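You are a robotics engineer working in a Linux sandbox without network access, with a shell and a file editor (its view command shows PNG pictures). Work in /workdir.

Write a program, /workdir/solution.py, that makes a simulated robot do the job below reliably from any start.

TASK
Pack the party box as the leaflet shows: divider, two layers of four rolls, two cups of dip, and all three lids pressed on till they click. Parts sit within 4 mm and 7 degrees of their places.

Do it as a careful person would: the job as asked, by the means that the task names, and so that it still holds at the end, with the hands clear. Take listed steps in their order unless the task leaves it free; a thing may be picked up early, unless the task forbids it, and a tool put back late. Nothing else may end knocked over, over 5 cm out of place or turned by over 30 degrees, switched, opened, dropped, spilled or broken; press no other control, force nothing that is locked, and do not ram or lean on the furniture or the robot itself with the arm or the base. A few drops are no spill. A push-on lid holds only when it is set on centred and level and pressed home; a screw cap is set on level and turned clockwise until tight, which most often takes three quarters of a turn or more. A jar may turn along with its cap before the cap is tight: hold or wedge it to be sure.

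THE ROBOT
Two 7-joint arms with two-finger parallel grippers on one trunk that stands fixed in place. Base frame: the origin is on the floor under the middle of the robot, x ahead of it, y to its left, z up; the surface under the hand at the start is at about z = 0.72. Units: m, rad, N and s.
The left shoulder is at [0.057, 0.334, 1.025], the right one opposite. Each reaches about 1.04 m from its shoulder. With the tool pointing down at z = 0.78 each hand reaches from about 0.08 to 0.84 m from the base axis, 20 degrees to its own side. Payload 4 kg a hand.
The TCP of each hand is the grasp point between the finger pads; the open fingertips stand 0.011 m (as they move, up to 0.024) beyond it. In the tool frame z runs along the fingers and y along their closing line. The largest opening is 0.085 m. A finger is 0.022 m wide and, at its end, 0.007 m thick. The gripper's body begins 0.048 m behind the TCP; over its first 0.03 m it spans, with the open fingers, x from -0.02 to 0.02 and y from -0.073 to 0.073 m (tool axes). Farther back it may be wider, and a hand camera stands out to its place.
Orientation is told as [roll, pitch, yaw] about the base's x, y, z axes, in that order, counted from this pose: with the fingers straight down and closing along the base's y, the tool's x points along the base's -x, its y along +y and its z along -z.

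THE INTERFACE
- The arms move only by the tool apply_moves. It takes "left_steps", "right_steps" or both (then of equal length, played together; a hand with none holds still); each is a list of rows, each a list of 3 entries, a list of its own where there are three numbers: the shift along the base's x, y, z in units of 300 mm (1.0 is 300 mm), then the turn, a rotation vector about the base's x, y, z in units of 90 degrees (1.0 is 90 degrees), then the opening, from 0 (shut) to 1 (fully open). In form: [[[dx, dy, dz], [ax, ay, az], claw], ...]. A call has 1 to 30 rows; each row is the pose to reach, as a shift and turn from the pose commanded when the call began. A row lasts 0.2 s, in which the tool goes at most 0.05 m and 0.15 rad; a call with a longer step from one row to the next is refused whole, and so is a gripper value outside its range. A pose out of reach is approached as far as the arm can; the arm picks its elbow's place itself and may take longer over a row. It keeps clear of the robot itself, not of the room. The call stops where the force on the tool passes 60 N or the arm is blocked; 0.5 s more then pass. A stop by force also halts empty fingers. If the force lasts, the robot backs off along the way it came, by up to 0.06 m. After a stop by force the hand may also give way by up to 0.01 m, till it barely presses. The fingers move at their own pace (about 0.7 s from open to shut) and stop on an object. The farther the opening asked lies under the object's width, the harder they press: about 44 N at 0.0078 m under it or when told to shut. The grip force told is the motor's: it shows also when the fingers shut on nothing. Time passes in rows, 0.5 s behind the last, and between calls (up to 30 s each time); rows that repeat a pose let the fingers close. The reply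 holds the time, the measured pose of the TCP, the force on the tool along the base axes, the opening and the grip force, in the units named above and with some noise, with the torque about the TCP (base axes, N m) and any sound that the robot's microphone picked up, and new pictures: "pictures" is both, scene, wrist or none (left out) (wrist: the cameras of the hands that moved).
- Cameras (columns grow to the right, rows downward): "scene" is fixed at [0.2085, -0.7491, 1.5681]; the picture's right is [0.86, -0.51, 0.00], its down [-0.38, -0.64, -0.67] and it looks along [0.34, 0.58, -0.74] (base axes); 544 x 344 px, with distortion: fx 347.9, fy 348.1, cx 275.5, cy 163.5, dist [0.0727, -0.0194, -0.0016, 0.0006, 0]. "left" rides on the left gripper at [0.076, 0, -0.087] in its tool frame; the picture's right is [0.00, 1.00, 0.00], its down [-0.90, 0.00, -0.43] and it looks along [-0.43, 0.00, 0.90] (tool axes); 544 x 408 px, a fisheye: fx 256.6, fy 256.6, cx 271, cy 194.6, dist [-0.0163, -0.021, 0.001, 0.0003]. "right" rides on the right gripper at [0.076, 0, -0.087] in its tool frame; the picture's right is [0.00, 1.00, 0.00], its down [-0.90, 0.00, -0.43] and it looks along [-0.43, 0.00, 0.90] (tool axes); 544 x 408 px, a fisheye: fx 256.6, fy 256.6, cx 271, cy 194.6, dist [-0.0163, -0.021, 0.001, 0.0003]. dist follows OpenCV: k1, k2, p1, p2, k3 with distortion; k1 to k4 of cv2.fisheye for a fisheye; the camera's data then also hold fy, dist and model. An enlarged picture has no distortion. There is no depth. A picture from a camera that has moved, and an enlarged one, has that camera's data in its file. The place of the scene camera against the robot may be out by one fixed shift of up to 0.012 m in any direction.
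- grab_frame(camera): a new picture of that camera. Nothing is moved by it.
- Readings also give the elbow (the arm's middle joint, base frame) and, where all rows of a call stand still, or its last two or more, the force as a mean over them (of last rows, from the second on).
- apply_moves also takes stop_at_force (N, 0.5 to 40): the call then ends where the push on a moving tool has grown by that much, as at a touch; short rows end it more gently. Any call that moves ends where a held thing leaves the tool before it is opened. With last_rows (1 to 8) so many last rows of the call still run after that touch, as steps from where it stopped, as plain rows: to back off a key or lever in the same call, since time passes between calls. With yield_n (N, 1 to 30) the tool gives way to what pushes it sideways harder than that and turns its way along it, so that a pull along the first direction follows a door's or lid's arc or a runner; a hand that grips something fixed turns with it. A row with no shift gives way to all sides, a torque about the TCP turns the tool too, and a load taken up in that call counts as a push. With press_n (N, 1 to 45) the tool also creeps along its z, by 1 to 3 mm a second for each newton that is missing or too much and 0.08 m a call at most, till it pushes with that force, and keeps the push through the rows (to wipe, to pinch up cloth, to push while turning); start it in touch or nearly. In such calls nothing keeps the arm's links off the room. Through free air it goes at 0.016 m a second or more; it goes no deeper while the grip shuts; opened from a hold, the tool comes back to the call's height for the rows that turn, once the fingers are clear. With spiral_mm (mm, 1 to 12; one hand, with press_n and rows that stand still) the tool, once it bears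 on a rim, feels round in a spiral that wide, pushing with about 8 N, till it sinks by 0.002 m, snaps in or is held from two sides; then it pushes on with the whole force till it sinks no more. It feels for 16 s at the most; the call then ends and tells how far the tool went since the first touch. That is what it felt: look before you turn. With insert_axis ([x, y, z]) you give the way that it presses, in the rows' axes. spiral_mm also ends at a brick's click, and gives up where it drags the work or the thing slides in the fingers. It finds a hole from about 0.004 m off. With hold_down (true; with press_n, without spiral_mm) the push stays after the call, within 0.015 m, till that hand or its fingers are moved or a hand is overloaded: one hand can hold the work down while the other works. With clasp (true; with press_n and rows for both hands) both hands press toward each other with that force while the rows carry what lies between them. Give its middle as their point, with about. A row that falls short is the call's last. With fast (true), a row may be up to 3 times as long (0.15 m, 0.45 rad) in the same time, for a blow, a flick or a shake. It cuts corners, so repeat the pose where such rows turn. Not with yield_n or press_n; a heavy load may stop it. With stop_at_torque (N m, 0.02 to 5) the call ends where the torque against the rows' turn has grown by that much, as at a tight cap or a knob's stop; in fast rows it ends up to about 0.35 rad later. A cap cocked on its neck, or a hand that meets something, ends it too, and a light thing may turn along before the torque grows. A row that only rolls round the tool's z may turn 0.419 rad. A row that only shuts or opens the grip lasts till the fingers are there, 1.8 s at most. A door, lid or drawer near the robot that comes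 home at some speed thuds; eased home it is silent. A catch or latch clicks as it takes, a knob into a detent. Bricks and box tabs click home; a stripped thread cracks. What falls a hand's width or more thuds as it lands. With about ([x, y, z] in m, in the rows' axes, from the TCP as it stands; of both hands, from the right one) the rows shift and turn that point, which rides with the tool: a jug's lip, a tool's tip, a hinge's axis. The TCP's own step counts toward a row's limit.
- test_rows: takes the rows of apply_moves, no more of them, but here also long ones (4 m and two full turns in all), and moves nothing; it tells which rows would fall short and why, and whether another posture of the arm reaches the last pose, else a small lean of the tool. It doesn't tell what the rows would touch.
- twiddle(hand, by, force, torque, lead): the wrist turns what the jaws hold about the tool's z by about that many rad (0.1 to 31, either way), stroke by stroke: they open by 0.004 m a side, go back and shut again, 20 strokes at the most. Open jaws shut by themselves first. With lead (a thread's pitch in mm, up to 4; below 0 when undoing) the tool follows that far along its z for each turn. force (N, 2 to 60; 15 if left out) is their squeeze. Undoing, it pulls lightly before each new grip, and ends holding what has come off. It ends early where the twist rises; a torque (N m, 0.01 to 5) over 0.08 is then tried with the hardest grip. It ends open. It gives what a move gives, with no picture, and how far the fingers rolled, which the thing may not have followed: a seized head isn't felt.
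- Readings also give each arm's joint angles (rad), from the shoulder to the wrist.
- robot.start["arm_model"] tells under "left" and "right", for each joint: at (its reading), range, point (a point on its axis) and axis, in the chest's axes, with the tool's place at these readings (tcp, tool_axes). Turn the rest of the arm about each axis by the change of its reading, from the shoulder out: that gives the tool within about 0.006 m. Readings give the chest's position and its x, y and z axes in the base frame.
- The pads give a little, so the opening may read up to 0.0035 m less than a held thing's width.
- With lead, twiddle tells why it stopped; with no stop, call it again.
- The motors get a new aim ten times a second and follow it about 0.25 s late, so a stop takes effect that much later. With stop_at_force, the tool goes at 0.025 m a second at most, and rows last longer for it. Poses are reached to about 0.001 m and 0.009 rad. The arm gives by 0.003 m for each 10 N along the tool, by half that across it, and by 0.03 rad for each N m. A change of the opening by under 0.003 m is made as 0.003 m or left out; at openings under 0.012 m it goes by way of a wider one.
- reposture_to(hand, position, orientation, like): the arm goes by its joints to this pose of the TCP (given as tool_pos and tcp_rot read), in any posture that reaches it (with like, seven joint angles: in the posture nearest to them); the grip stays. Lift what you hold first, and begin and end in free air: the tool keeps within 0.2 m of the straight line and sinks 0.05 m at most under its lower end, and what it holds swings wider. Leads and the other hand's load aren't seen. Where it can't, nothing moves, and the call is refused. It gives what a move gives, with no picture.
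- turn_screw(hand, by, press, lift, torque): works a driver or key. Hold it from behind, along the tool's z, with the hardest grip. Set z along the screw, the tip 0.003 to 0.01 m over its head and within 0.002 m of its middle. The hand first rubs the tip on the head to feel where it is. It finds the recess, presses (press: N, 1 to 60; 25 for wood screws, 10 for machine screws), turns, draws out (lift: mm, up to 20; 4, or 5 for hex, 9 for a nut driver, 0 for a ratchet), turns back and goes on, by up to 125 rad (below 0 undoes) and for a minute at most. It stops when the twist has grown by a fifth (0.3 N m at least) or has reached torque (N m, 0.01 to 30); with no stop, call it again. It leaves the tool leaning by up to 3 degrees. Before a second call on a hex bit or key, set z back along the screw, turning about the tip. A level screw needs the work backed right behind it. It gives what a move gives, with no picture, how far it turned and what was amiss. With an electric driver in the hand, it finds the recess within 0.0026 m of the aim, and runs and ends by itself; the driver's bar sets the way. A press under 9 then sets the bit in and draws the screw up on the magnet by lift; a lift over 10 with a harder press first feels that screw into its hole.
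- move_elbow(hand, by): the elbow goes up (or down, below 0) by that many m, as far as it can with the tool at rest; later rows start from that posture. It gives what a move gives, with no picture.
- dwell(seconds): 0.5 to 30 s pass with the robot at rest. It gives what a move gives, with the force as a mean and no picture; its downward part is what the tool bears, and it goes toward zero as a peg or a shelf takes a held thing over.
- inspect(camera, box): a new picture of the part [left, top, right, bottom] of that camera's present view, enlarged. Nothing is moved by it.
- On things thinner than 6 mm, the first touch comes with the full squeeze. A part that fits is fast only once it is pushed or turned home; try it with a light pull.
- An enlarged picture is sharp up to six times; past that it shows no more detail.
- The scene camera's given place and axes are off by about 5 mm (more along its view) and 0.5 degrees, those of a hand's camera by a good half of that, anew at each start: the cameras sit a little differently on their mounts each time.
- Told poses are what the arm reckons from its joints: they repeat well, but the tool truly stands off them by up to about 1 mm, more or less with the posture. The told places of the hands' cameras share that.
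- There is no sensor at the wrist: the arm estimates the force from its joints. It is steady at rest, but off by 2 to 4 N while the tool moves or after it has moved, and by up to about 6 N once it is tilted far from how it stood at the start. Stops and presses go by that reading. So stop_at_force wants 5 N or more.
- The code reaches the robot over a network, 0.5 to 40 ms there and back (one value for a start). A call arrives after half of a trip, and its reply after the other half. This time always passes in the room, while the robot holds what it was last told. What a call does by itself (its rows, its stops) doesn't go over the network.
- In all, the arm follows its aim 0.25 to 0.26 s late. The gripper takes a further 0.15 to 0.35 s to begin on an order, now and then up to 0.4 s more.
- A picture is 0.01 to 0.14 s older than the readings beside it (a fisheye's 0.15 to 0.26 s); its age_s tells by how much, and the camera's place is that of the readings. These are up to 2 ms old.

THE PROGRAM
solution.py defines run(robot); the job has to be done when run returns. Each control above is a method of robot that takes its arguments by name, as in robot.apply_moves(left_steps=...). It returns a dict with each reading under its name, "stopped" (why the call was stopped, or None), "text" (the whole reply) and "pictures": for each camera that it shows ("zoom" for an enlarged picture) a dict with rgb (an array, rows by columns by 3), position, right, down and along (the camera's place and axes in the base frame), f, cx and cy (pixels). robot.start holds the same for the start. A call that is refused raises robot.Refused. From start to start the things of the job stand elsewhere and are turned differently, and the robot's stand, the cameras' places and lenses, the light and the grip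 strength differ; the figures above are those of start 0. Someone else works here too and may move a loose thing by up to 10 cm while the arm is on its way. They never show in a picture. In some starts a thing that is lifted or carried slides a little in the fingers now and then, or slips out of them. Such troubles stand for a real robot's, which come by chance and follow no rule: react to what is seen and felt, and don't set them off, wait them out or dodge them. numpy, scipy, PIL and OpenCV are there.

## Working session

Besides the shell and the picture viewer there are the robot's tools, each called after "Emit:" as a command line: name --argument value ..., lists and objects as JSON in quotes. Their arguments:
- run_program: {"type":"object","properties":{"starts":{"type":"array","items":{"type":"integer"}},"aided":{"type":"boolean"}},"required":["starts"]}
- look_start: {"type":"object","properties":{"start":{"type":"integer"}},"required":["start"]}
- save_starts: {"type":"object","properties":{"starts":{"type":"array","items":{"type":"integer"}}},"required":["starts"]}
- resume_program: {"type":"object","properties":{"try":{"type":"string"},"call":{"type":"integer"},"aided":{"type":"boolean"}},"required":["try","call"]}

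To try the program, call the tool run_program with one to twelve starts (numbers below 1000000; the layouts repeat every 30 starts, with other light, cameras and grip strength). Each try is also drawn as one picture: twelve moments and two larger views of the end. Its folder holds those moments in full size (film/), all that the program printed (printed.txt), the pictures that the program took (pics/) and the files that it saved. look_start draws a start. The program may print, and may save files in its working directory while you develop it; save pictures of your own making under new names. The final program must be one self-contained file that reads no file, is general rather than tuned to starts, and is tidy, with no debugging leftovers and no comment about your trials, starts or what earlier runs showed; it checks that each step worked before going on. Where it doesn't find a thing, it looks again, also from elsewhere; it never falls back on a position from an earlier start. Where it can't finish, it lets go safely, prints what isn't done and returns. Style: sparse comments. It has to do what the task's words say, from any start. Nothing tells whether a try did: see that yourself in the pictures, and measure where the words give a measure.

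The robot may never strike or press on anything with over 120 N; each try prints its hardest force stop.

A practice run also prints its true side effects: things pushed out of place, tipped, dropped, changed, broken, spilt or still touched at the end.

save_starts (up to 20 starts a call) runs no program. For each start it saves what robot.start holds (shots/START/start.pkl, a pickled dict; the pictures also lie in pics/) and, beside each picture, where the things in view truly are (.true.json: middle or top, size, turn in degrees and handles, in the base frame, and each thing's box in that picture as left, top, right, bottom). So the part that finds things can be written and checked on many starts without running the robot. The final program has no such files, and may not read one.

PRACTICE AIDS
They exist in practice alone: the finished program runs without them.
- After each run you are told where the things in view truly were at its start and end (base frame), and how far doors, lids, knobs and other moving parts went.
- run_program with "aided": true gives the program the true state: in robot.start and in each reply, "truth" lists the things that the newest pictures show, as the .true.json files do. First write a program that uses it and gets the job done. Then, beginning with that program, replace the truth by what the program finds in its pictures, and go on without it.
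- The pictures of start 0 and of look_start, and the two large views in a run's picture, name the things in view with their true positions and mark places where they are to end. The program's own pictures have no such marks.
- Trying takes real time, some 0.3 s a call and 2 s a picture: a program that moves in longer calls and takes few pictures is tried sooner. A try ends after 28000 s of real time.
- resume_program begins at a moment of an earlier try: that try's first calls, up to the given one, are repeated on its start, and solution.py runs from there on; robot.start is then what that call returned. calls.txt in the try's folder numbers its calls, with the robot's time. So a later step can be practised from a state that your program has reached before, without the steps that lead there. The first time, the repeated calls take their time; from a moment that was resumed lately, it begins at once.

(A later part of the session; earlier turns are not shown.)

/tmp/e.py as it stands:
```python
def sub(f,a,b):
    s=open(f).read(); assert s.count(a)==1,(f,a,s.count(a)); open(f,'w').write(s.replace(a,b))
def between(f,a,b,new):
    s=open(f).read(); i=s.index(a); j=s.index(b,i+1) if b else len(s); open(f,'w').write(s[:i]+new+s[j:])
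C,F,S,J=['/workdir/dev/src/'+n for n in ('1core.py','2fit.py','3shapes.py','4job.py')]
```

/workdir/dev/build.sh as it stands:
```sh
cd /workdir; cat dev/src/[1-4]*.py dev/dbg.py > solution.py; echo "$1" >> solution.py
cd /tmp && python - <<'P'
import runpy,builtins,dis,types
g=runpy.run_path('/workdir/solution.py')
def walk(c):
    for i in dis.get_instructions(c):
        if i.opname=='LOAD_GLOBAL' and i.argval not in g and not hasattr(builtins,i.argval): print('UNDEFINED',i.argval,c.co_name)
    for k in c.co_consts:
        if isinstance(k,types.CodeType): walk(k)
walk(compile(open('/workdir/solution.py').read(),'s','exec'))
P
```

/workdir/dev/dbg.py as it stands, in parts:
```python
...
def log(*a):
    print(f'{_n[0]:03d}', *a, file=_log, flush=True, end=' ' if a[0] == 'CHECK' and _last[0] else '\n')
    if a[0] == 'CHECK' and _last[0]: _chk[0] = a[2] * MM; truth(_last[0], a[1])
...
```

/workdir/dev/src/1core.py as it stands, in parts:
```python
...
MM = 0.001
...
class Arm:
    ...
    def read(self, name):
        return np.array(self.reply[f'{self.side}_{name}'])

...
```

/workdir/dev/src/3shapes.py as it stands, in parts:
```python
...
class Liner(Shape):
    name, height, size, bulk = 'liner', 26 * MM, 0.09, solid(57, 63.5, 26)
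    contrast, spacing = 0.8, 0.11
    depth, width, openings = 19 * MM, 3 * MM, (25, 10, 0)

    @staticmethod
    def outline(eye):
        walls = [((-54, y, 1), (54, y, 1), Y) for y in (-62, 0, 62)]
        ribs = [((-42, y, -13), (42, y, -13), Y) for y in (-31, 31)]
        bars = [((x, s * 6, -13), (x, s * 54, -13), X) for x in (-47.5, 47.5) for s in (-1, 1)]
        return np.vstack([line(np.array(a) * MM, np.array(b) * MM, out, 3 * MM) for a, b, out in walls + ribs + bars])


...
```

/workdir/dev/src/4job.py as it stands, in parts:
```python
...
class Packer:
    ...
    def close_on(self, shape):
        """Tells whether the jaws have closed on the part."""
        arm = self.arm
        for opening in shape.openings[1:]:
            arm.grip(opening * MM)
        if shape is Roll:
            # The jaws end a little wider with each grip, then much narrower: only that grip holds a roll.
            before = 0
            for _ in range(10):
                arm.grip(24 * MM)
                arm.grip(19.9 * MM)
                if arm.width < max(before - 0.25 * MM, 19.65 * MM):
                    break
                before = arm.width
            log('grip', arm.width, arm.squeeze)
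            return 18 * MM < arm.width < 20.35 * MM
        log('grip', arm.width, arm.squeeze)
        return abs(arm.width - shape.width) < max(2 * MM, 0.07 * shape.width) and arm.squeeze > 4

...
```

```bash
cd /workdir; ls runs/072_start234/pics/*.png | sed 's/.*\///' | tr '\n' ' ' | cut -c1-1500; python - <<'E'
import cv2,glob,numpy as np
fs=sorted(glob.glob('runs/072_start234/pics/*.png'))
fs=[f for f in fs if 'zoom' not in f]
sel=fs[20:68]
ims=[]
for f in sel:
    im=cv2.resize(cv2.imread(f),(272,204),interpolation=cv2.INTER_AREA); cv2.putText(im,f.split('/')[-1][:3],(3,15),0,0.5,(0,255,0),1); ims.append(im)
cv2.imwrite('pics/m.png',np.vstack([np.hstack(ims[i:i+8]) for i in range(0,48,8)]))
E
```

```text
000_left.png 000_right.png 000_scene.png 008_right.png 010_right.png 013_right.png 015_right.png 018_right.png 020_right.png 023_right.png 028_left.png 032_left.png 036_left.png 038_left.png 041_left.png 043_left.png 048_right.png 051_right.png 055_right.png 058_right.png 067_right.png 069_right.png 076_right.png 077_zoom.png 098_right.png 099_zoom.png 106_right.png 109_right.png 112_right.png 121_right.png 124_right.png 132_right.png 136_right.png 143_right.png 145_right.png 148_right.png 164_right.png 169_right.png 171_right.png 175_right.png 190_right.png 197_right.png 199_right.png 202_right.png 217_right.png 224_right.png 226_right.png 229_right.png 246_right.png 253_right.png 255_right.png 258_right.png 265_right.png 268_right.png 274_right.png 277_right.png 279_right.png 281_right.png 284_right.png 294_right.png 297_right.png 306_right.png 310_right.png 320_right.png 323_right.png 331_right.png 334_right.png 341_right.png 344_right.png 347_right.png 360_right.png 368_right.png 372_left.png 375_left.png 392_left.png 398_left.png 400_left.png 403_left.png 420_left.png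 426_left.png 429_left.png 432_left.png 446_left.png 453_left.png 455_left.png 458_left.png 465_left.png 467_left.png 470_left.png 478_left.png 482_left.png 483_zoom.png 492_left.png 493_zoom.png 498_right.png 503_right.png 511_right.png 514_right.png 515_zoom.png 527_right.png 528_zoom.png 532_right.png 535_right.png 542_right.png 543_zoom.png 546_right.png 547_zoom.png 551_right.png 552_zoom.png 565_right.
```

View /workdir/pics/m.png

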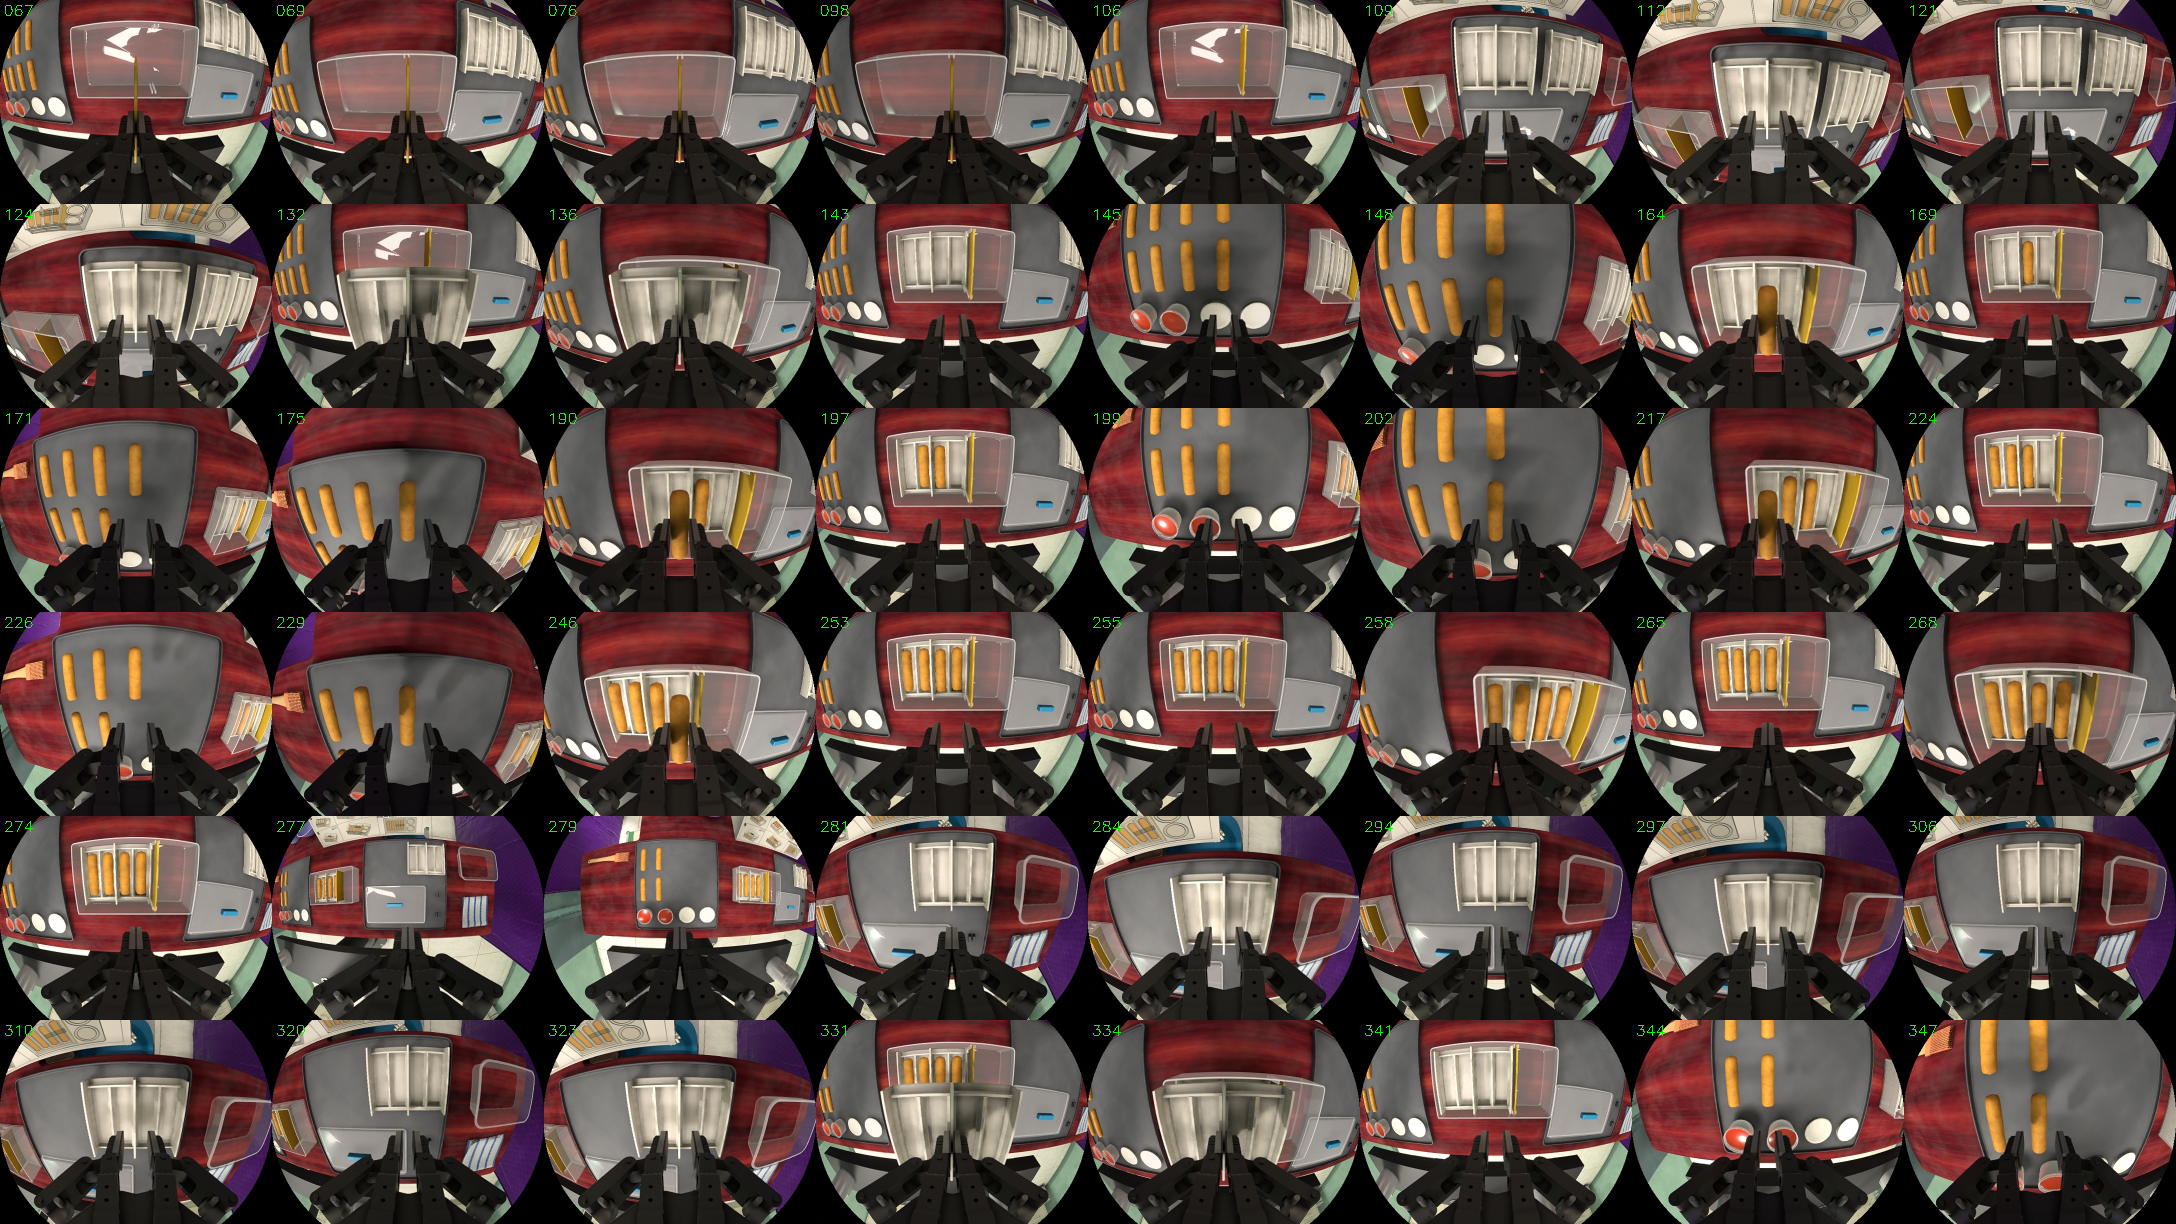

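```bash
cd /workdir; sed -n '/^2[4-9][0-9] /p' runs/072_start234/calls.txt | sed -n '10,60p' | tr '\n' ';'; bash dev/build.sh "SKIP=('cup','box lid','roll','even')"
```

```text
249 353.6 s grab_frame;250 354.4 s apply_moves;251 356.5 s apply_moves;252 357.6 s apply_moves;253 358.7 s apply_moves;254 359.9 s apply_moves;255 361.1 s apply_moves;256 361.8 s apply_moves;257 363.5 s apply_moves;258 363.5 s grab_frame;259 364.5 s apply_moves;260 365.8 s apply_moves;261 365.8 s grab_frame;262 366.6 s apply_moves;263 368.8 s apply_moves;264 369.9 s apply_moves;265 371.2 s apply_moves;266 372.6 s apply_moves;267 373.7 s apply_moves;268 374.5 s apply_moves;269 376.2 s apply_moves;270 376.2 s grab_frame;271 377.7 s apply_moves;272 379.0 s apply_moves;273 379.0 s grab_frame;274 379.8 s apply_moves;275 382.1 s apply_moves;276 383.0 s apply_moves;277 384.4 s apply_moves;278 385.5 s apply_moves;279 387.0 s apply_moves;280 388.1 s apply_moves;281 388.9 s apply_moves;282 390.6 s apply_moves;283 390.6 s grab_frame;284 392.1 s apply_moves;285 393.4 s apply_moves;286 393.4 s grab_frame;287 394.2 s apply_moves;288 396.4 s apply_moves;289 397.7 s apply_moves;290 398.8 s apply_moves;291 400.1 s apply_moves;292 403.6 s apply_moves;293 403.6 s grab_frame;294 404.9 s apply_moves;295 406.2 s apply_moves;296 406.2 s grab_frame;297 407.2 s apply_moves;298 408.2 s apply_moves;299 411.1 s apply_moves;
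```

Emit:
run_program --starts '[234,230,231,233,214]' --aided true

```text
start 234: the program ran to its end; ended at 252 s after 165 calls; force stops 0; side effects: none; picture: runs/074_start234/film.png
truly, at the start (base frame, m): party box middle [0.43, -0.15, 0.751], turned -90.0 degrees; divider middle [0.355, -0.537, 0.751], turned -90.0 degrees; fluted liner middle [0.518, -0.345, 0.737], turned -90.0 degrees; fried party roll middle [0.517, 0.275, 0.734], turned 0.0 degrees; fried party roll middle [0.517, 0.22, 0.734], turned 0.0 degrees; fried party roll middle [0.517, 0.165, 0.734], turned 0.0 degrees; fried party roll middle [0.517, 0.11, 0.734], turned 0.0 degrees; fluted liner middle [0.518, -0.495, 0.737], turned -90.0 degrees; fried party roll middle [0.41, 0.275, 0.734], turned 0.0 degrees; fried party roll middle [0.41, 0.22, 0.734], turned 0.0 degrees; fried party roll middle [0.41, 0.165, 0.734], turned 0.0 degrees; fried party roll middle [0.41, 0.11, 0.734], turned 0.0 degrees; dip cup middle [0.318, 0.269, 0.742], turned -90.0 degrees; dip cup middle [0.318, 0.196, 0.742], turned -90.0 degrees; cup lid middle [0.318, 0.123, 0.728], turned -90.0 degrees; cup lid middle [0.318, 0.05, 0.728], turned -90.0 degrees
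truly, at the end (base frame, m): party box middle [0.431, -0.15, 0.751], turned -90.0 degrees; divider middle [0.43, -0.185, 0.751], turned -90.0 degrees; fluted liner middle [0.43, -0.115, 0.737], turned -90.0 degrees; fried party roll middle [0.517, 0.275, 0.734], turned 0.0 degrees; fried party roll middle [0.517, 0.22, 0.734], turned 0.0 degrees; fried party roll middle [0.517, 0.165, 0.734], turned 0.0 degrees; fried party roll middle [0.517, 0.11, 0.734], turned 0.0 degrees; fluted liner middle [0.43, -0.116, 0.763], turned -90.0 degrees; fried party roll middle [0.41, 0.275, 0.734], turned 0.0 degrees; fried party roll middle [0.41, 0.22, 0.734], turned 0.0 degrees; fried party roll middle [0.41, 0.165, 0.734], turned 0.0 degrees; fried party roll middle [0.41, 0.11, 0.734], turned 0.0 degrees; dip cup middle [0.318, 0.269, 0.742], turned -90.0 degrees; dip cup middle [0.318, 0.196, 0.742], turned -90.0 degrees; cup lid middle [0.318, 0.123, 0.728], turned -90.0 degrees; cup lid middle [0.318, 0.05, 0.728], turned -90.0 degrees
The liner has to be taken anew.
The liner has to be taken anew.
The liner has to be taken anew.
The box is packed and all three lids clicked.

start 230: the program ran to its end; ended at 195 s after 118 calls; force stops 0; side effects: none; picture: runs/074_start230/film.png
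truly, at the start (base frame, m): party box middle [0.535, -0.23, 0.751], turned -90.0 degrees; divider middle [0.444, -0.623, 0.751], turned -94.0 degrees; fluted liner middle [0.619, -0.442, 0.737], turned -94.0 degrees; fried party roll middle [0.617, 0.175, 0.734], turned 0.0 degrees; fried party roll middle [0.617, 0.12, 0.734], turned 0.0 degrees; fried party roll middle [0.617, 0.065, 0.734], turned 0.0 degrees; fried party roll middle [0.617, 0.01, 0.734], turned 0.0 degrees; fluted liner middle [0.61, -0.591, 0.737], turned -94.0 degrees; fried party roll middle [0.51, 0.175, 0.734], turned 0.0 degrees; fried party roll middle [0.51, 0.12, 0.734], turned 0.0 degrees; fried party roll middle [0.51, 0.065, 0.734], turned 0.0 degrees; fried party roll middle [0.51, 0.01, 0.734], turned 0.0 degrees; dip cup middle [0.418, 0.169, 0.742], turned -90.0 degrees; dip cup middle [0.418, 0.096, 0.742], turned -90.0 degrees; cup lid middle [0.418, 0.023, 0.728], turned -90.0 degrees; cup lid middle [0.418, -0.05, 0.728], turned -90.0 degrees
truly, at the end (base frame, m): party box middle [0.536, -0.23, 0.751], turned -90.0 degrees; divider middle [0.537, -0.265, 0.751], turned -90.0 degrees; fluted liner middle [0.536, -0.196, 0.763], turned -90.0 degrees; fried party roll middle [0.617, 0.175, 0.734], turned 0.0 degrees; fried party roll middle [0.617, 0.12, 0.734], turned 0.0 degrees; fried party roll middle [0.617, 0.065, 0.734], turned 0.0 degrees; fried party roll middle [0.617, 0.01, 0.734], turned 0.0 degrees; fluted liner middle [0.536, -0.196, 0.737], turned -90.0 degrees; fried party roll middle [0.51, 0.175, 0.734], turned 0.0 degrees; fried party roll middle [0.51, 0.12, 0.734], turned 0.0 degrees; fried party roll middle [0.51, 0.065, 0.734], turned 0.0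 degrees; fried party roll middle [0.51, 0.01, 0.734], turned 0.0 degrees; dip cup middle [0.418, 0.169, 0.742], turned -90.0 degrees; dip cup middle [0.418, 0.096, 0.742], turned -90.0 degrees; cup lid middle [0.418, 0.023, 0.728], turned -90.0 degrees; cup lid middle [0.418, -0.05, 0.728], turned -90.0 degrees
The box is packed and all three lids clicked.

start 231: the program ran to its end; ended at 196 s after 118 calls; force stops 0; side effects: none; picture: runs/074_start231/film.png
truly, at the start (base frame, m): party box middle [0.457, -0.192, 0.751], turned -90.0 degrees; divider middle [0.405, -0.587, 0.751], turned -90.0 degrees; fluted liner middle [0.568, -0.395, 0.737], turned -90.0 degrees; fried party roll middle [0.56, 0.231, 0.734], turned 0.0 degrees; fried party roll middle [0.56, 0.176, 0.734], turned 0.0 degrees; fried party roll middle [0.56, 0.121, 0.734], turned 0.0 degrees; fried party roll middle [0.559, 0.066, 0.734], turned 0.0 degrees; fluted liner middle [0.568, -0.545, 0.737], turned -90.0 degrees; fried party roll middle [0.453, 0.232, 0.734], turned 0.0 degrees; fried party roll middle [0.453, 0.177, 0.734], turned 0.0 degrees; fried party roll middle [0.453, 0.122, 0.734], turned 0.0 degrees; fried party roll middle [0.452, 0.067, 0.734], turned 0.0 degrees; dip cup middle [0.361, 0.227, 0.742], turned -90.0 degrees; dip cup middle [0.361, 0.154, 0.742], turned -90.0 degrees; cup lid middle [0.36, 0.081, 0.728], turned -90.0 degrees; cup lid middle [0.36, 0.008, 0.728], turned -90.0 degrees
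truly, at the end (base frame, m): party box middle [0.457, -0.191, 0.751], turned -90.0 degrees; divider middle [0.457, -0.226, 0.751], turned -90.0 degrees; fluted liner middle [0.458, -0.156, 0.737], turned -90.0 degrees; fried party roll middle [0.56, 0.231, 0.734], turned 0.0 degrees; fried party roll middle [0.56, 0.176, 0.734], turned 0.0 degrees; fried party roll middle [0.56, 0.121, 0.734], turned 0.0 degrees; fried party roll middle [0.559, 0.066, 0.734], turned 0.0 degrees; fluted liner middle [0.458, -0.156, 0.763], turned -90.0 degrees; fried party roll middle [0.453, 0.232, 0.734], turned 0.0 degrees; fried party roll middle [0.453, 0.177, 0.734], turned 0.0 degrees; fried party roll middle [0.453, 0.122, 0.734], turned 0.0 degrees; fried party roll middle [0.452, 0.067, 0.734], turned 0.0 degrees; dip cup middle [0.361, 0.227, 0.742], turned -90.0 degrees; dip cup middle [0.361, 0.154, 0.742], turned -90.0 degrees; cup lid middle [0.36, 0.081, 0.728], turned -90.0 degrees; cup lid middle [0.36, 0.008, 0.728], turned -90.0 degrees
The box is packed and all three lids clicked.

start 233: the program ran to its end; ended at 201 s after 121 calls; force stops 0; side effects: none; picture: runs/074_start233/film.png
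truly, at the start (base frame, m): party box middle [0.517, -0.243, 0.751], turned -88.0 degrees; divider middle [0.455, -0.637, 0.751], turned -90.0 degrees; fluted liner middle [0.618, -0.445, 0.737], turned -90.0 degrees; fried party roll middle [0.617, 0.175, 0.734], turned 0.0 degrees; fried party roll middle [0.617, 0.12, 0.734], turned 0.0 degrees; fried party roll middle [0.617, 0.065, 0.734], turned 0.0 degrees; fried party roll middle [0.617, 0.01, 0.734], turned 0.0 degrees; fluted liner middle [0.618, -0.595, 0.737], turned -90.0 degrees; fried party roll middle [0.51, 0.175, 0.734], turned 0.0 degrees; fried party roll middle [0.51, 0.12, 0.734], turned 0.0 degrees; fried party roll middle [0.51, 0.065, 0.734], turned 0.0 degrees; fried party roll middle [0.51, 0.01, 0.734], turned 0.0 degrees; dip cup middle [0.418, 0.169, 0.742], turned -90.0 degrees; dip cup middle [0.418, 0.096, 0.742], turned -90.0 degrees; cup lid middle [0.418, 0.023, 0.728], turned -90.0 degrees; cup lid middle [0.418, -0.05, 0.728], turned -90.0 degrees
truly, at the end (base frame, m): party box middle [0.519, -0.244, 0.751], turned -88.0 degrees; divider middle [0.52, -0.279, 0.751], turned -88.0 degrees; fluted liner middle [0.517, -0.209, 0.737], turned -88.0 degrees; fried party roll middle [0.617, 0.175, 0.734], turned 0.0 degrees; fried party roll middle [0.617, 0.12, 0.734], turned 0.0 degrees; fried party roll middle [0.617, 0.065, 0.734], turned 0.0 degrees; fried party roll middle [0.617, 0.01, 0.734], turned 0.0 degrees; fluted liner middle [0.518, -0.209, 0.763], turned -88.0 degrees; fried party roll middle [0.51, 0.175, 0.734], turned 0.0 degrees; fried party roll middle [0.51, 0.12, 0.734], turned 0.0 degrees; fried party roll middle [0.51, 0.065, 0.734], turned 0.0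 degrees; fried party roll middle [0.51, 0.01, 0.734], turned 0.0 degrees; dip cup middle [0.418, 0.169, 0.742], turned -90.0 degrees; dip cup middle [0.418, 0.096, 0.742], turned -90.0 degrees; cup lid middle [0.418, 0.023, 0.728], turned -90.0 degrees; cup lid middle [0.418, -0.05, 0.728], turned -90.0 degrees
The box is packed and all three lids clicked.

start 214: the program ran to its end; ended at 198 s after 122 calls; force stops 0; side effects: none; picture: runs/074_start214/film.png
truly, at the start (base frame, m): party box middle [0.522, -0.181, 0.751], turned -94.0 degrees; divider middle [0.455, -0.587, 0.751], turned -90.0 degrees; fluted liner middle [0.618, -0.395, 0.737], turned -90.0 degrees; fried party roll middle [0.601, 0.216, 0.734], turned 2.0 degrees; fried party roll middle [0.603, 0.161, 0.734], turned 2.0 degrees; fried party roll middle [0.605, 0.106, 0.734], turned 2.0 degrees; fried party roll middle [0.607, 0.051, 0.734], turned 2.0 degrees; fluted liner middle [0.618, -0.545, 0.737], turned -90.0 degrees; fried party roll middle [0.494, 0.212, 0.734], turned 2.0 degrees; fried party roll middle [0.496, 0.157, 0.734], turned 2.0 degrees; fried party roll middle [0.498, 0.102, 0.734], turned 2.0 degrees; fried party roll middle [0.5, 0.047, 0.734], turned 2.0 degrees; dip cup middle [0.402, 0.203, 0.742], turned -88.0 degrees; dip cup middle [0.405, 0.13, 0.742], turned -88.0 degrees; cup lid middle [0.408, 0.057, 0.728], turned -88.0 degrees; cup lid middle [0.41, -0.016, 0.728], turned -88.0 degrees
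truly, at the end (base frame, m): party box middle [0.523, -0.181, 0.751], turned -94.0 degrees; divider middle [0.521, -0.216, 0.751], turned -94.0 degrees; fluted liner middle [0.526, -0.146, 0.737], turned -94.0 degrees; fried party roll middle [0.601, 0.216, 0.734], turned 2.0 degrees; fried party roll middle [0.603, 0.161, 0.734], turned 2.0 degrees; fried party roll middle [0.605, 0.106, 0.734], turned 2.0 degrees; fried party roll middle [0.607, 0.051, 0.734], turned 2.0 degrees; fluted liner middle [0.525, -0.147, 0.763], turned -94.0 degrees; fried party roll middle [0.494, 0.212, 0.734], turned 2.0 degrees; fried party roll middle [0.496, 0.157, 0.734], turned 2.0 degrees; fried party roll middle [0.498, 0.102, 0.734], turned 2.0 degrees; fried party roll middle [0.5, 0.047, 0.734], turned 2.0 degrees; dip cup middle [0.402, 0.203, 0.742], turned -88.0 degrees; dip cup middle [0.405, 0.13, 0.742], turned -88.0 degrees; cup lid middle [0.408, 0.057, 0.728], turned -88.0 degrees; cup lid middle [0.41, -0.016, 0.728], turned -88.0 degrees
The box is packed and all three lids clicked.
```

```bash
cd /workdir; sed -n '/== liner 1/,$p' runs/074_start234/log.txt | cut -c1-200; grep -H "^... grip" runs/074*/log.txt | cut -c6- | tr '\n' ';'; echo; grep -h -B6 "SLIP liner" runs/0[4-6]*/log.txt | cut -c1-170 | grep -v search | head -80
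```

```text
022 == liner 1 144.2
022 sighted liner 2 [[517.0 -344.6 750.7 a0.2 s0.86], [517.3 -494.4 750.1 a0.1 s0.79]]
024   top 0.0
024 near liner [517.6 -345.2 750.0 a179.9 s0.94] [ 0.  -0.  -0.7] pitch 0
024 grip 0.0051 22.7
024 SLIP liner [ 0.5174 -0.3453  0.7563] False
026   top -0.0
026 near liner [517.7 -345.2 750.0 a179.9 s0.93] [0.3 0.  0. ] pitch 0
026 grip 0.0039 21.3
028 lowered 0.4 [-2.1  0.   4.3] False
029 CHECK liner [ 35.1   0.4 -32.2] [-0.2 -0.1  0. ] 0.95 true (35 1 -45 a0 t0)
029 == liner 2 187.2
031 sighted liner 1 [[517.0 -494.5 750.7 a-0.1 s0.72]]
033   top -0.0
033 near liner [514.6 -499.8 750.0 a179.5 s0.62] [-2.9 -4.5 -0.7] pitch 0
033 SLIP liner [ 0.5174 -0.4955  0.8011] False
034 search liner 0.19 [514.5 -500.0 750.0 a179.5 s0.69] [[515.0 -437.9 749.5 a-0.6 s0.94]]
036   top 0.0
036 near liner [515.2 -437.9 750.0 a179.5 s0.94] [ 0.2 -0.   0.5] pitch 0
036 grip 0.0051 22.6
036 SLIP liner [ 0.5154 -0.4378  0.7562] False
038   top 0.1
038 near liner [515.2 -437.9 750.0 a179.5 s0.95] [ 0.1 -0.1  0. ] pitch 0
038 grip 0.0045 21.3
039 held liner [-0.2  0.6 -1.5] [-0.4 -0.  -0.2] 0.89
040 lowered 0.3 [ 0.3 -0.4  3. ] False
041 CHECK liner [34.4  0.3 -6.4] [-0.1 -0.1  0.1] 0.98 true (35 1 -45 a0 t0) (34 1 -19 a0 t0)
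074_start214/log.txt:017 grip 0.0029 19.6;074_start214/log.txt:024 grip 0.0029 18.8;074_start214/log.txt:029 grip 0.004 20.3;074_start230/log.txt:017 grip 0.0029 38.4;074_start230/log.txt:024 grip 0.0029 39.4;074_start230/log.txt:029 grip 0.0029 38.4;074_start231/log.txt:017 grip 0.0029 22.8;074_start231/log.txt:024 grip 0.0029 23.4;074_start231/log.txt:029 grip 0.0029 23.3;074_start233/log.txt:017 grip 0.0029 22.3;074_start233/log.txt:024 grip 0.0032 22.9;074_start233/log.txt:029 grip 0.0032 22.8;074_start234/log.txt:017 grip 0.0027 20.1;074_start234/log.txt:024 grip 0.0051 22.7;074_start234/log.txt:026 grip 0.0039 21.3;074_start234/log.txt:036 grip 0.0051 22.6;074_start234/log.txt:038 grip 0.0045 21.3;
156 grip 0.0563 17.3
158   elbow right 11 [ 22. -14.   6.]
160 lowered -1.7 [1.4 1.9 1.9] False
161 == liner 6 791.7
162   top 1.2
162 near liner [517.6 -444.2 750.0 a180.1 s0.57] [-0.1  0.5  0. ] pitch 0
162 SLIP liner [ 0.5174 -0.4453  0.7994] False 794.5
--
059 near cup lid [364.3 19.6 733.0 a135.0 s0.87] [-0.2  0.4  0. ] pitch 0
059 grip 0.0564 16.8
063 lowered -1.8 [-0.1 -1.5  1.2] False
064 == liner 2 320.4
065   top 1.1
065 near liner [568.5 -594.5 750.0 a185.0 s0.47] [-1.4 -4.7  0. ] pitch 0
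065 SLIP liner [ 0.5692 -0.5895  0.7996] False 322.7
--
104 near cup lid [365.6 19.6 733.0 a135.0 s0.88] [-0.1 -0.1  0. ] pitch 0
104 grip 0.0564 16.5
108 lowered -1.6 [0.5 0.  2.8] False
109 == liner 4 519.7
110   top 1.3
110 near liner [559.7 -439.6 750.0 a184.0 s0.53] [-0.1  0.1  0. ] pitch 0
110 SLIP liner [ 0.5597 -0.4402  0.7993] False 522.5
--
043 == liner 2 285.1
045 sighted liner 1 [[618.2 -294.5 750.1 a-0.2 s0.93]]
047   top -0.1
047 near liner [616.9 -294.9 750.0 a180.0 s0.94] [-0.2 -0.1  0.3] pitch 0
047 grip 0.0051 22.1
047 SLIP liner [ 0.6169 -0.2948  0.7566] False
--
045 CHECK roll [ -9.8   1.7 -46. ] 0.0 0.93 true (-10 1 -46 a0 t0)
045 == liner 2 296.0
046   elbow right 10 [ -6. -22.   6.]
047   top -0.2
047 near liner [615.0 -446.6 750.0 a179.7 s0.45] [-3.9 -1.   0.1] pitch 0
047 SLIP liner [ 0.6188 -0.4456  0.7991] False
--
041 grip 0.0196 0.2
042   lay [ -7.6   0.5 -22.8]
043 CHECK roll [-10.3   0.5 -46. ] 0.0 1.0 true (-10 -0 -46 a-0 t0)
043 == liner 2 299.5
045   top -0.1
045 near liner [518.3 -541.4 750.0 a179.3 s0.19] [-2.3 -3.1 -0.2] pitch 0
045 SLIP liner [ 0.5201 -0.539   0.8001] False
--
024 sighted liner 2 [[568.7 -492.8 752.3 a0.1 s0.92], [569.9 -343.4 748.7 a0.1 s0.82]]
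026   top -0.1
026 near liner [569.7 -493.0 750.0 a179.9 s0.94] [ 0.5 -0.1  0.2] pitch 0
026 grip 0.0029 34.8
026 HOOK drop liner [ 570. -494.  786.] None
026 SLIP liner [ 0.57   -0.4937  0.7855] True
--
024 sighted liner 2 [[567.4 -390.8 748.3 a177.0 s0.86], [559.2 -540.6 750.0 a177.0 s0.81]]
026   top 0.0
026 near liner [567.0 -391.7 750.0 a176.9 s0.99] [-0.1  0.1 -0.1] pitch 0
026 grip 0.0028 32.9
026 HOOK drop liner [ 568. -392.  786.] None
026 SLIP liner [ 0.568  -0.3919  0.7855] True
--
045 == liner 2 307.9
047   top 0.1
047 near liner [617.2 -445.0 750.0 a179.9 s0.97] [-0.2 -0.1  0. ] pitch 0
047 grip 0.0028 35.5
047 STOP stopped in row 4 (right hand): the held thing left the tool; the commanded pose is now the measured one
047 SLIP liner [ 0.6172 -0.4448  0.8277] True
--
045 CHECK roll [-10.6   0.3 -46. ] -0.1 1.0 true (-11 -0 -46 a0 t36)
045 == liner 2 321.1
047   top 0.1
047 near liner [618.7 -444.3 750.0 a180.0 s1.00] [ 0.2  0.1 -0.2] pitch 0
047 grip 0.0029 33.4
047 STOP stopped in row 4 (right hand): the held thing left the tool; the commanded pose is now the measured one
047 SLIP liner [ 0.6182 -0.4443  0.828 ] True
--
053 grip 0.0201 0.4
054   lay [ -7.5   0.6 -21.8]
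055 CHECK roll [-13.7   0.7 -46. ] 0.2 1.0 true (-14 -0 -46 a0 t62)
055 == liner 2 334.8
057   top 0.0
```

```bash
cd /workdir; ls runs/074_start234/*.png | sed 's/.*\///' | tr '\n' ' '; python - <<'E'
import cv2,glob,numpy as np
a=cv2.imread(glob.glob('runs/074_start234/024*.png')[0])[90:290,150:400]
b=cv2.imread(glob.glob('runs/074_start234/027*.png')[0])[110:310,110:360]
cv2.imwrite('pics/m.png',np.hstack([cv2.resize(i,None,fx=4,fy=4,interpolation=cv2.INTER_CUBIC) for i in (a,b)]))
E
python - <<'E'
import glob,re,numpy as np
R=[]
for f in sorted(glob.glob('/workdir/runs/0[5-7]*/log.txt')):
    L=open(f).read().splitlines()
    for i,l in enumerate(L):
        if ' near liner' in l:
            for m in L[i+1:i+4]:
                if m[4:8]=='grip':
                    w,s=map(float,m.split()[2:4]); R.append((s,w*1e3,float(l.split()[-1]))); break
R=np.array(R)
for lo,hi in ((0,22),(22,26),(26,30),(30,35),(35,60)):
    x=R[(R[:,0]>=lo)&(R[:,0]<hi)]; print(lo,hi,len(x),np.round(np.sort(x[:,1])[::-1][:14],1))
E
```

```text
001r_survey.png 002r_calibrate.png 003r_calibrate.png 004r_calibrate.png 005r_calibrate.png 006r_calibrate.png 007r_calibrate.png 008l_calibrate.png 009l_calibrate.png 010l_calibrate.png 011l_calibrate.png 012l_calibrate.png 013l_calibrate.png 014r_survey.png 015r_survey.png 016r_examine.png 017r_pick.png 018r_examine.png 019r_approach.png 020r_enter.png 021rz_regard.png 022r_examine.png 023r_examine.png 024r_pick.png 025r_examine.png 026r_pick.png 027r_examine.png 028r_approach.png 029r_examine.png 030r_survey.png 031r_survey.png 032r_examine.png 033r_pick.png 034r_examine.png 035r_examine.png 036r_pick.png 037r_examine.png 038r_pick.png 039r_examine.png 040r_approach.png 041r_examine.png film.png 0 22 16 [5.3 4.5 4.3 4.  4.  4.  4.  3.9 3.2 3.2 2.9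 2.9 2.8 2.7]
22 26 51 [5.1 5.1 4.4 4.4 4.4 4.4 4.3 4.3 4.1 3.7 3.5 3.5 3.3 3.3]
26 30 39 [4.4 3.4 3.2 3.2 3.2 3.2 3.1 3.1 3.1 2.9 2.9 2.9 2.9 2.9]
30 35 33 [4.3 3.6 3.6 3.2 3.2 3.2 3.1 2.9 2.9 2.9 2.9 2.9 2.9 2.9]
35 60 34 [3.3 3.3 3.2 3.2 3.2 2.9 2.9 2.9 2.9 2.9 2.9 2.9 2.9 2.9]
```

View /workdir/pics/m.png

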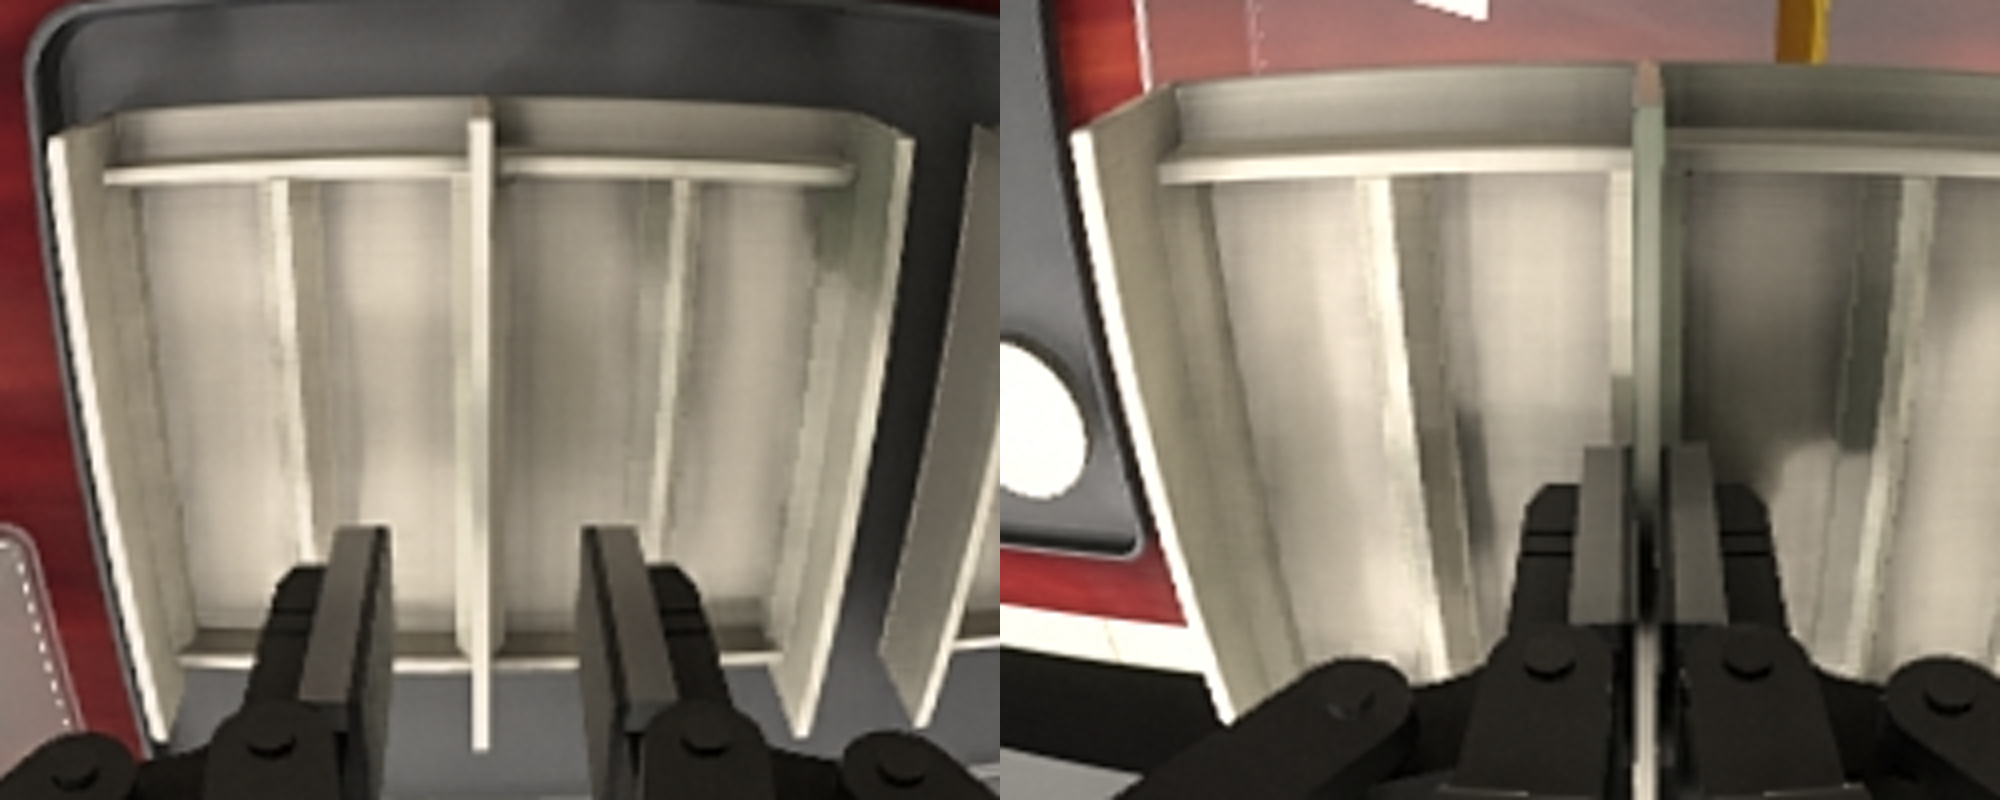

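```bash
cd /workdir; python - <<'E'
exec(open('/tmp/e.py').read())
sub(S,"depth, width, openings = 19 * MM, 3 * MM, (25, 10, 0)","depth, width, openings = 16 * MM, 3 * MM, (25, 10, 0)")
sub(J,"""        log('grip', arm.width, arm.squeeze)
        return abs(""","""        log('grip', arm.width, arm.squeeze, arm.pos[2], arm.read('wrist_force'))
        return abs(""")
E
bash dev/build.sh "SKIP=('cup','box lid','roll','even','divider')"
```

```text
(no output)
```

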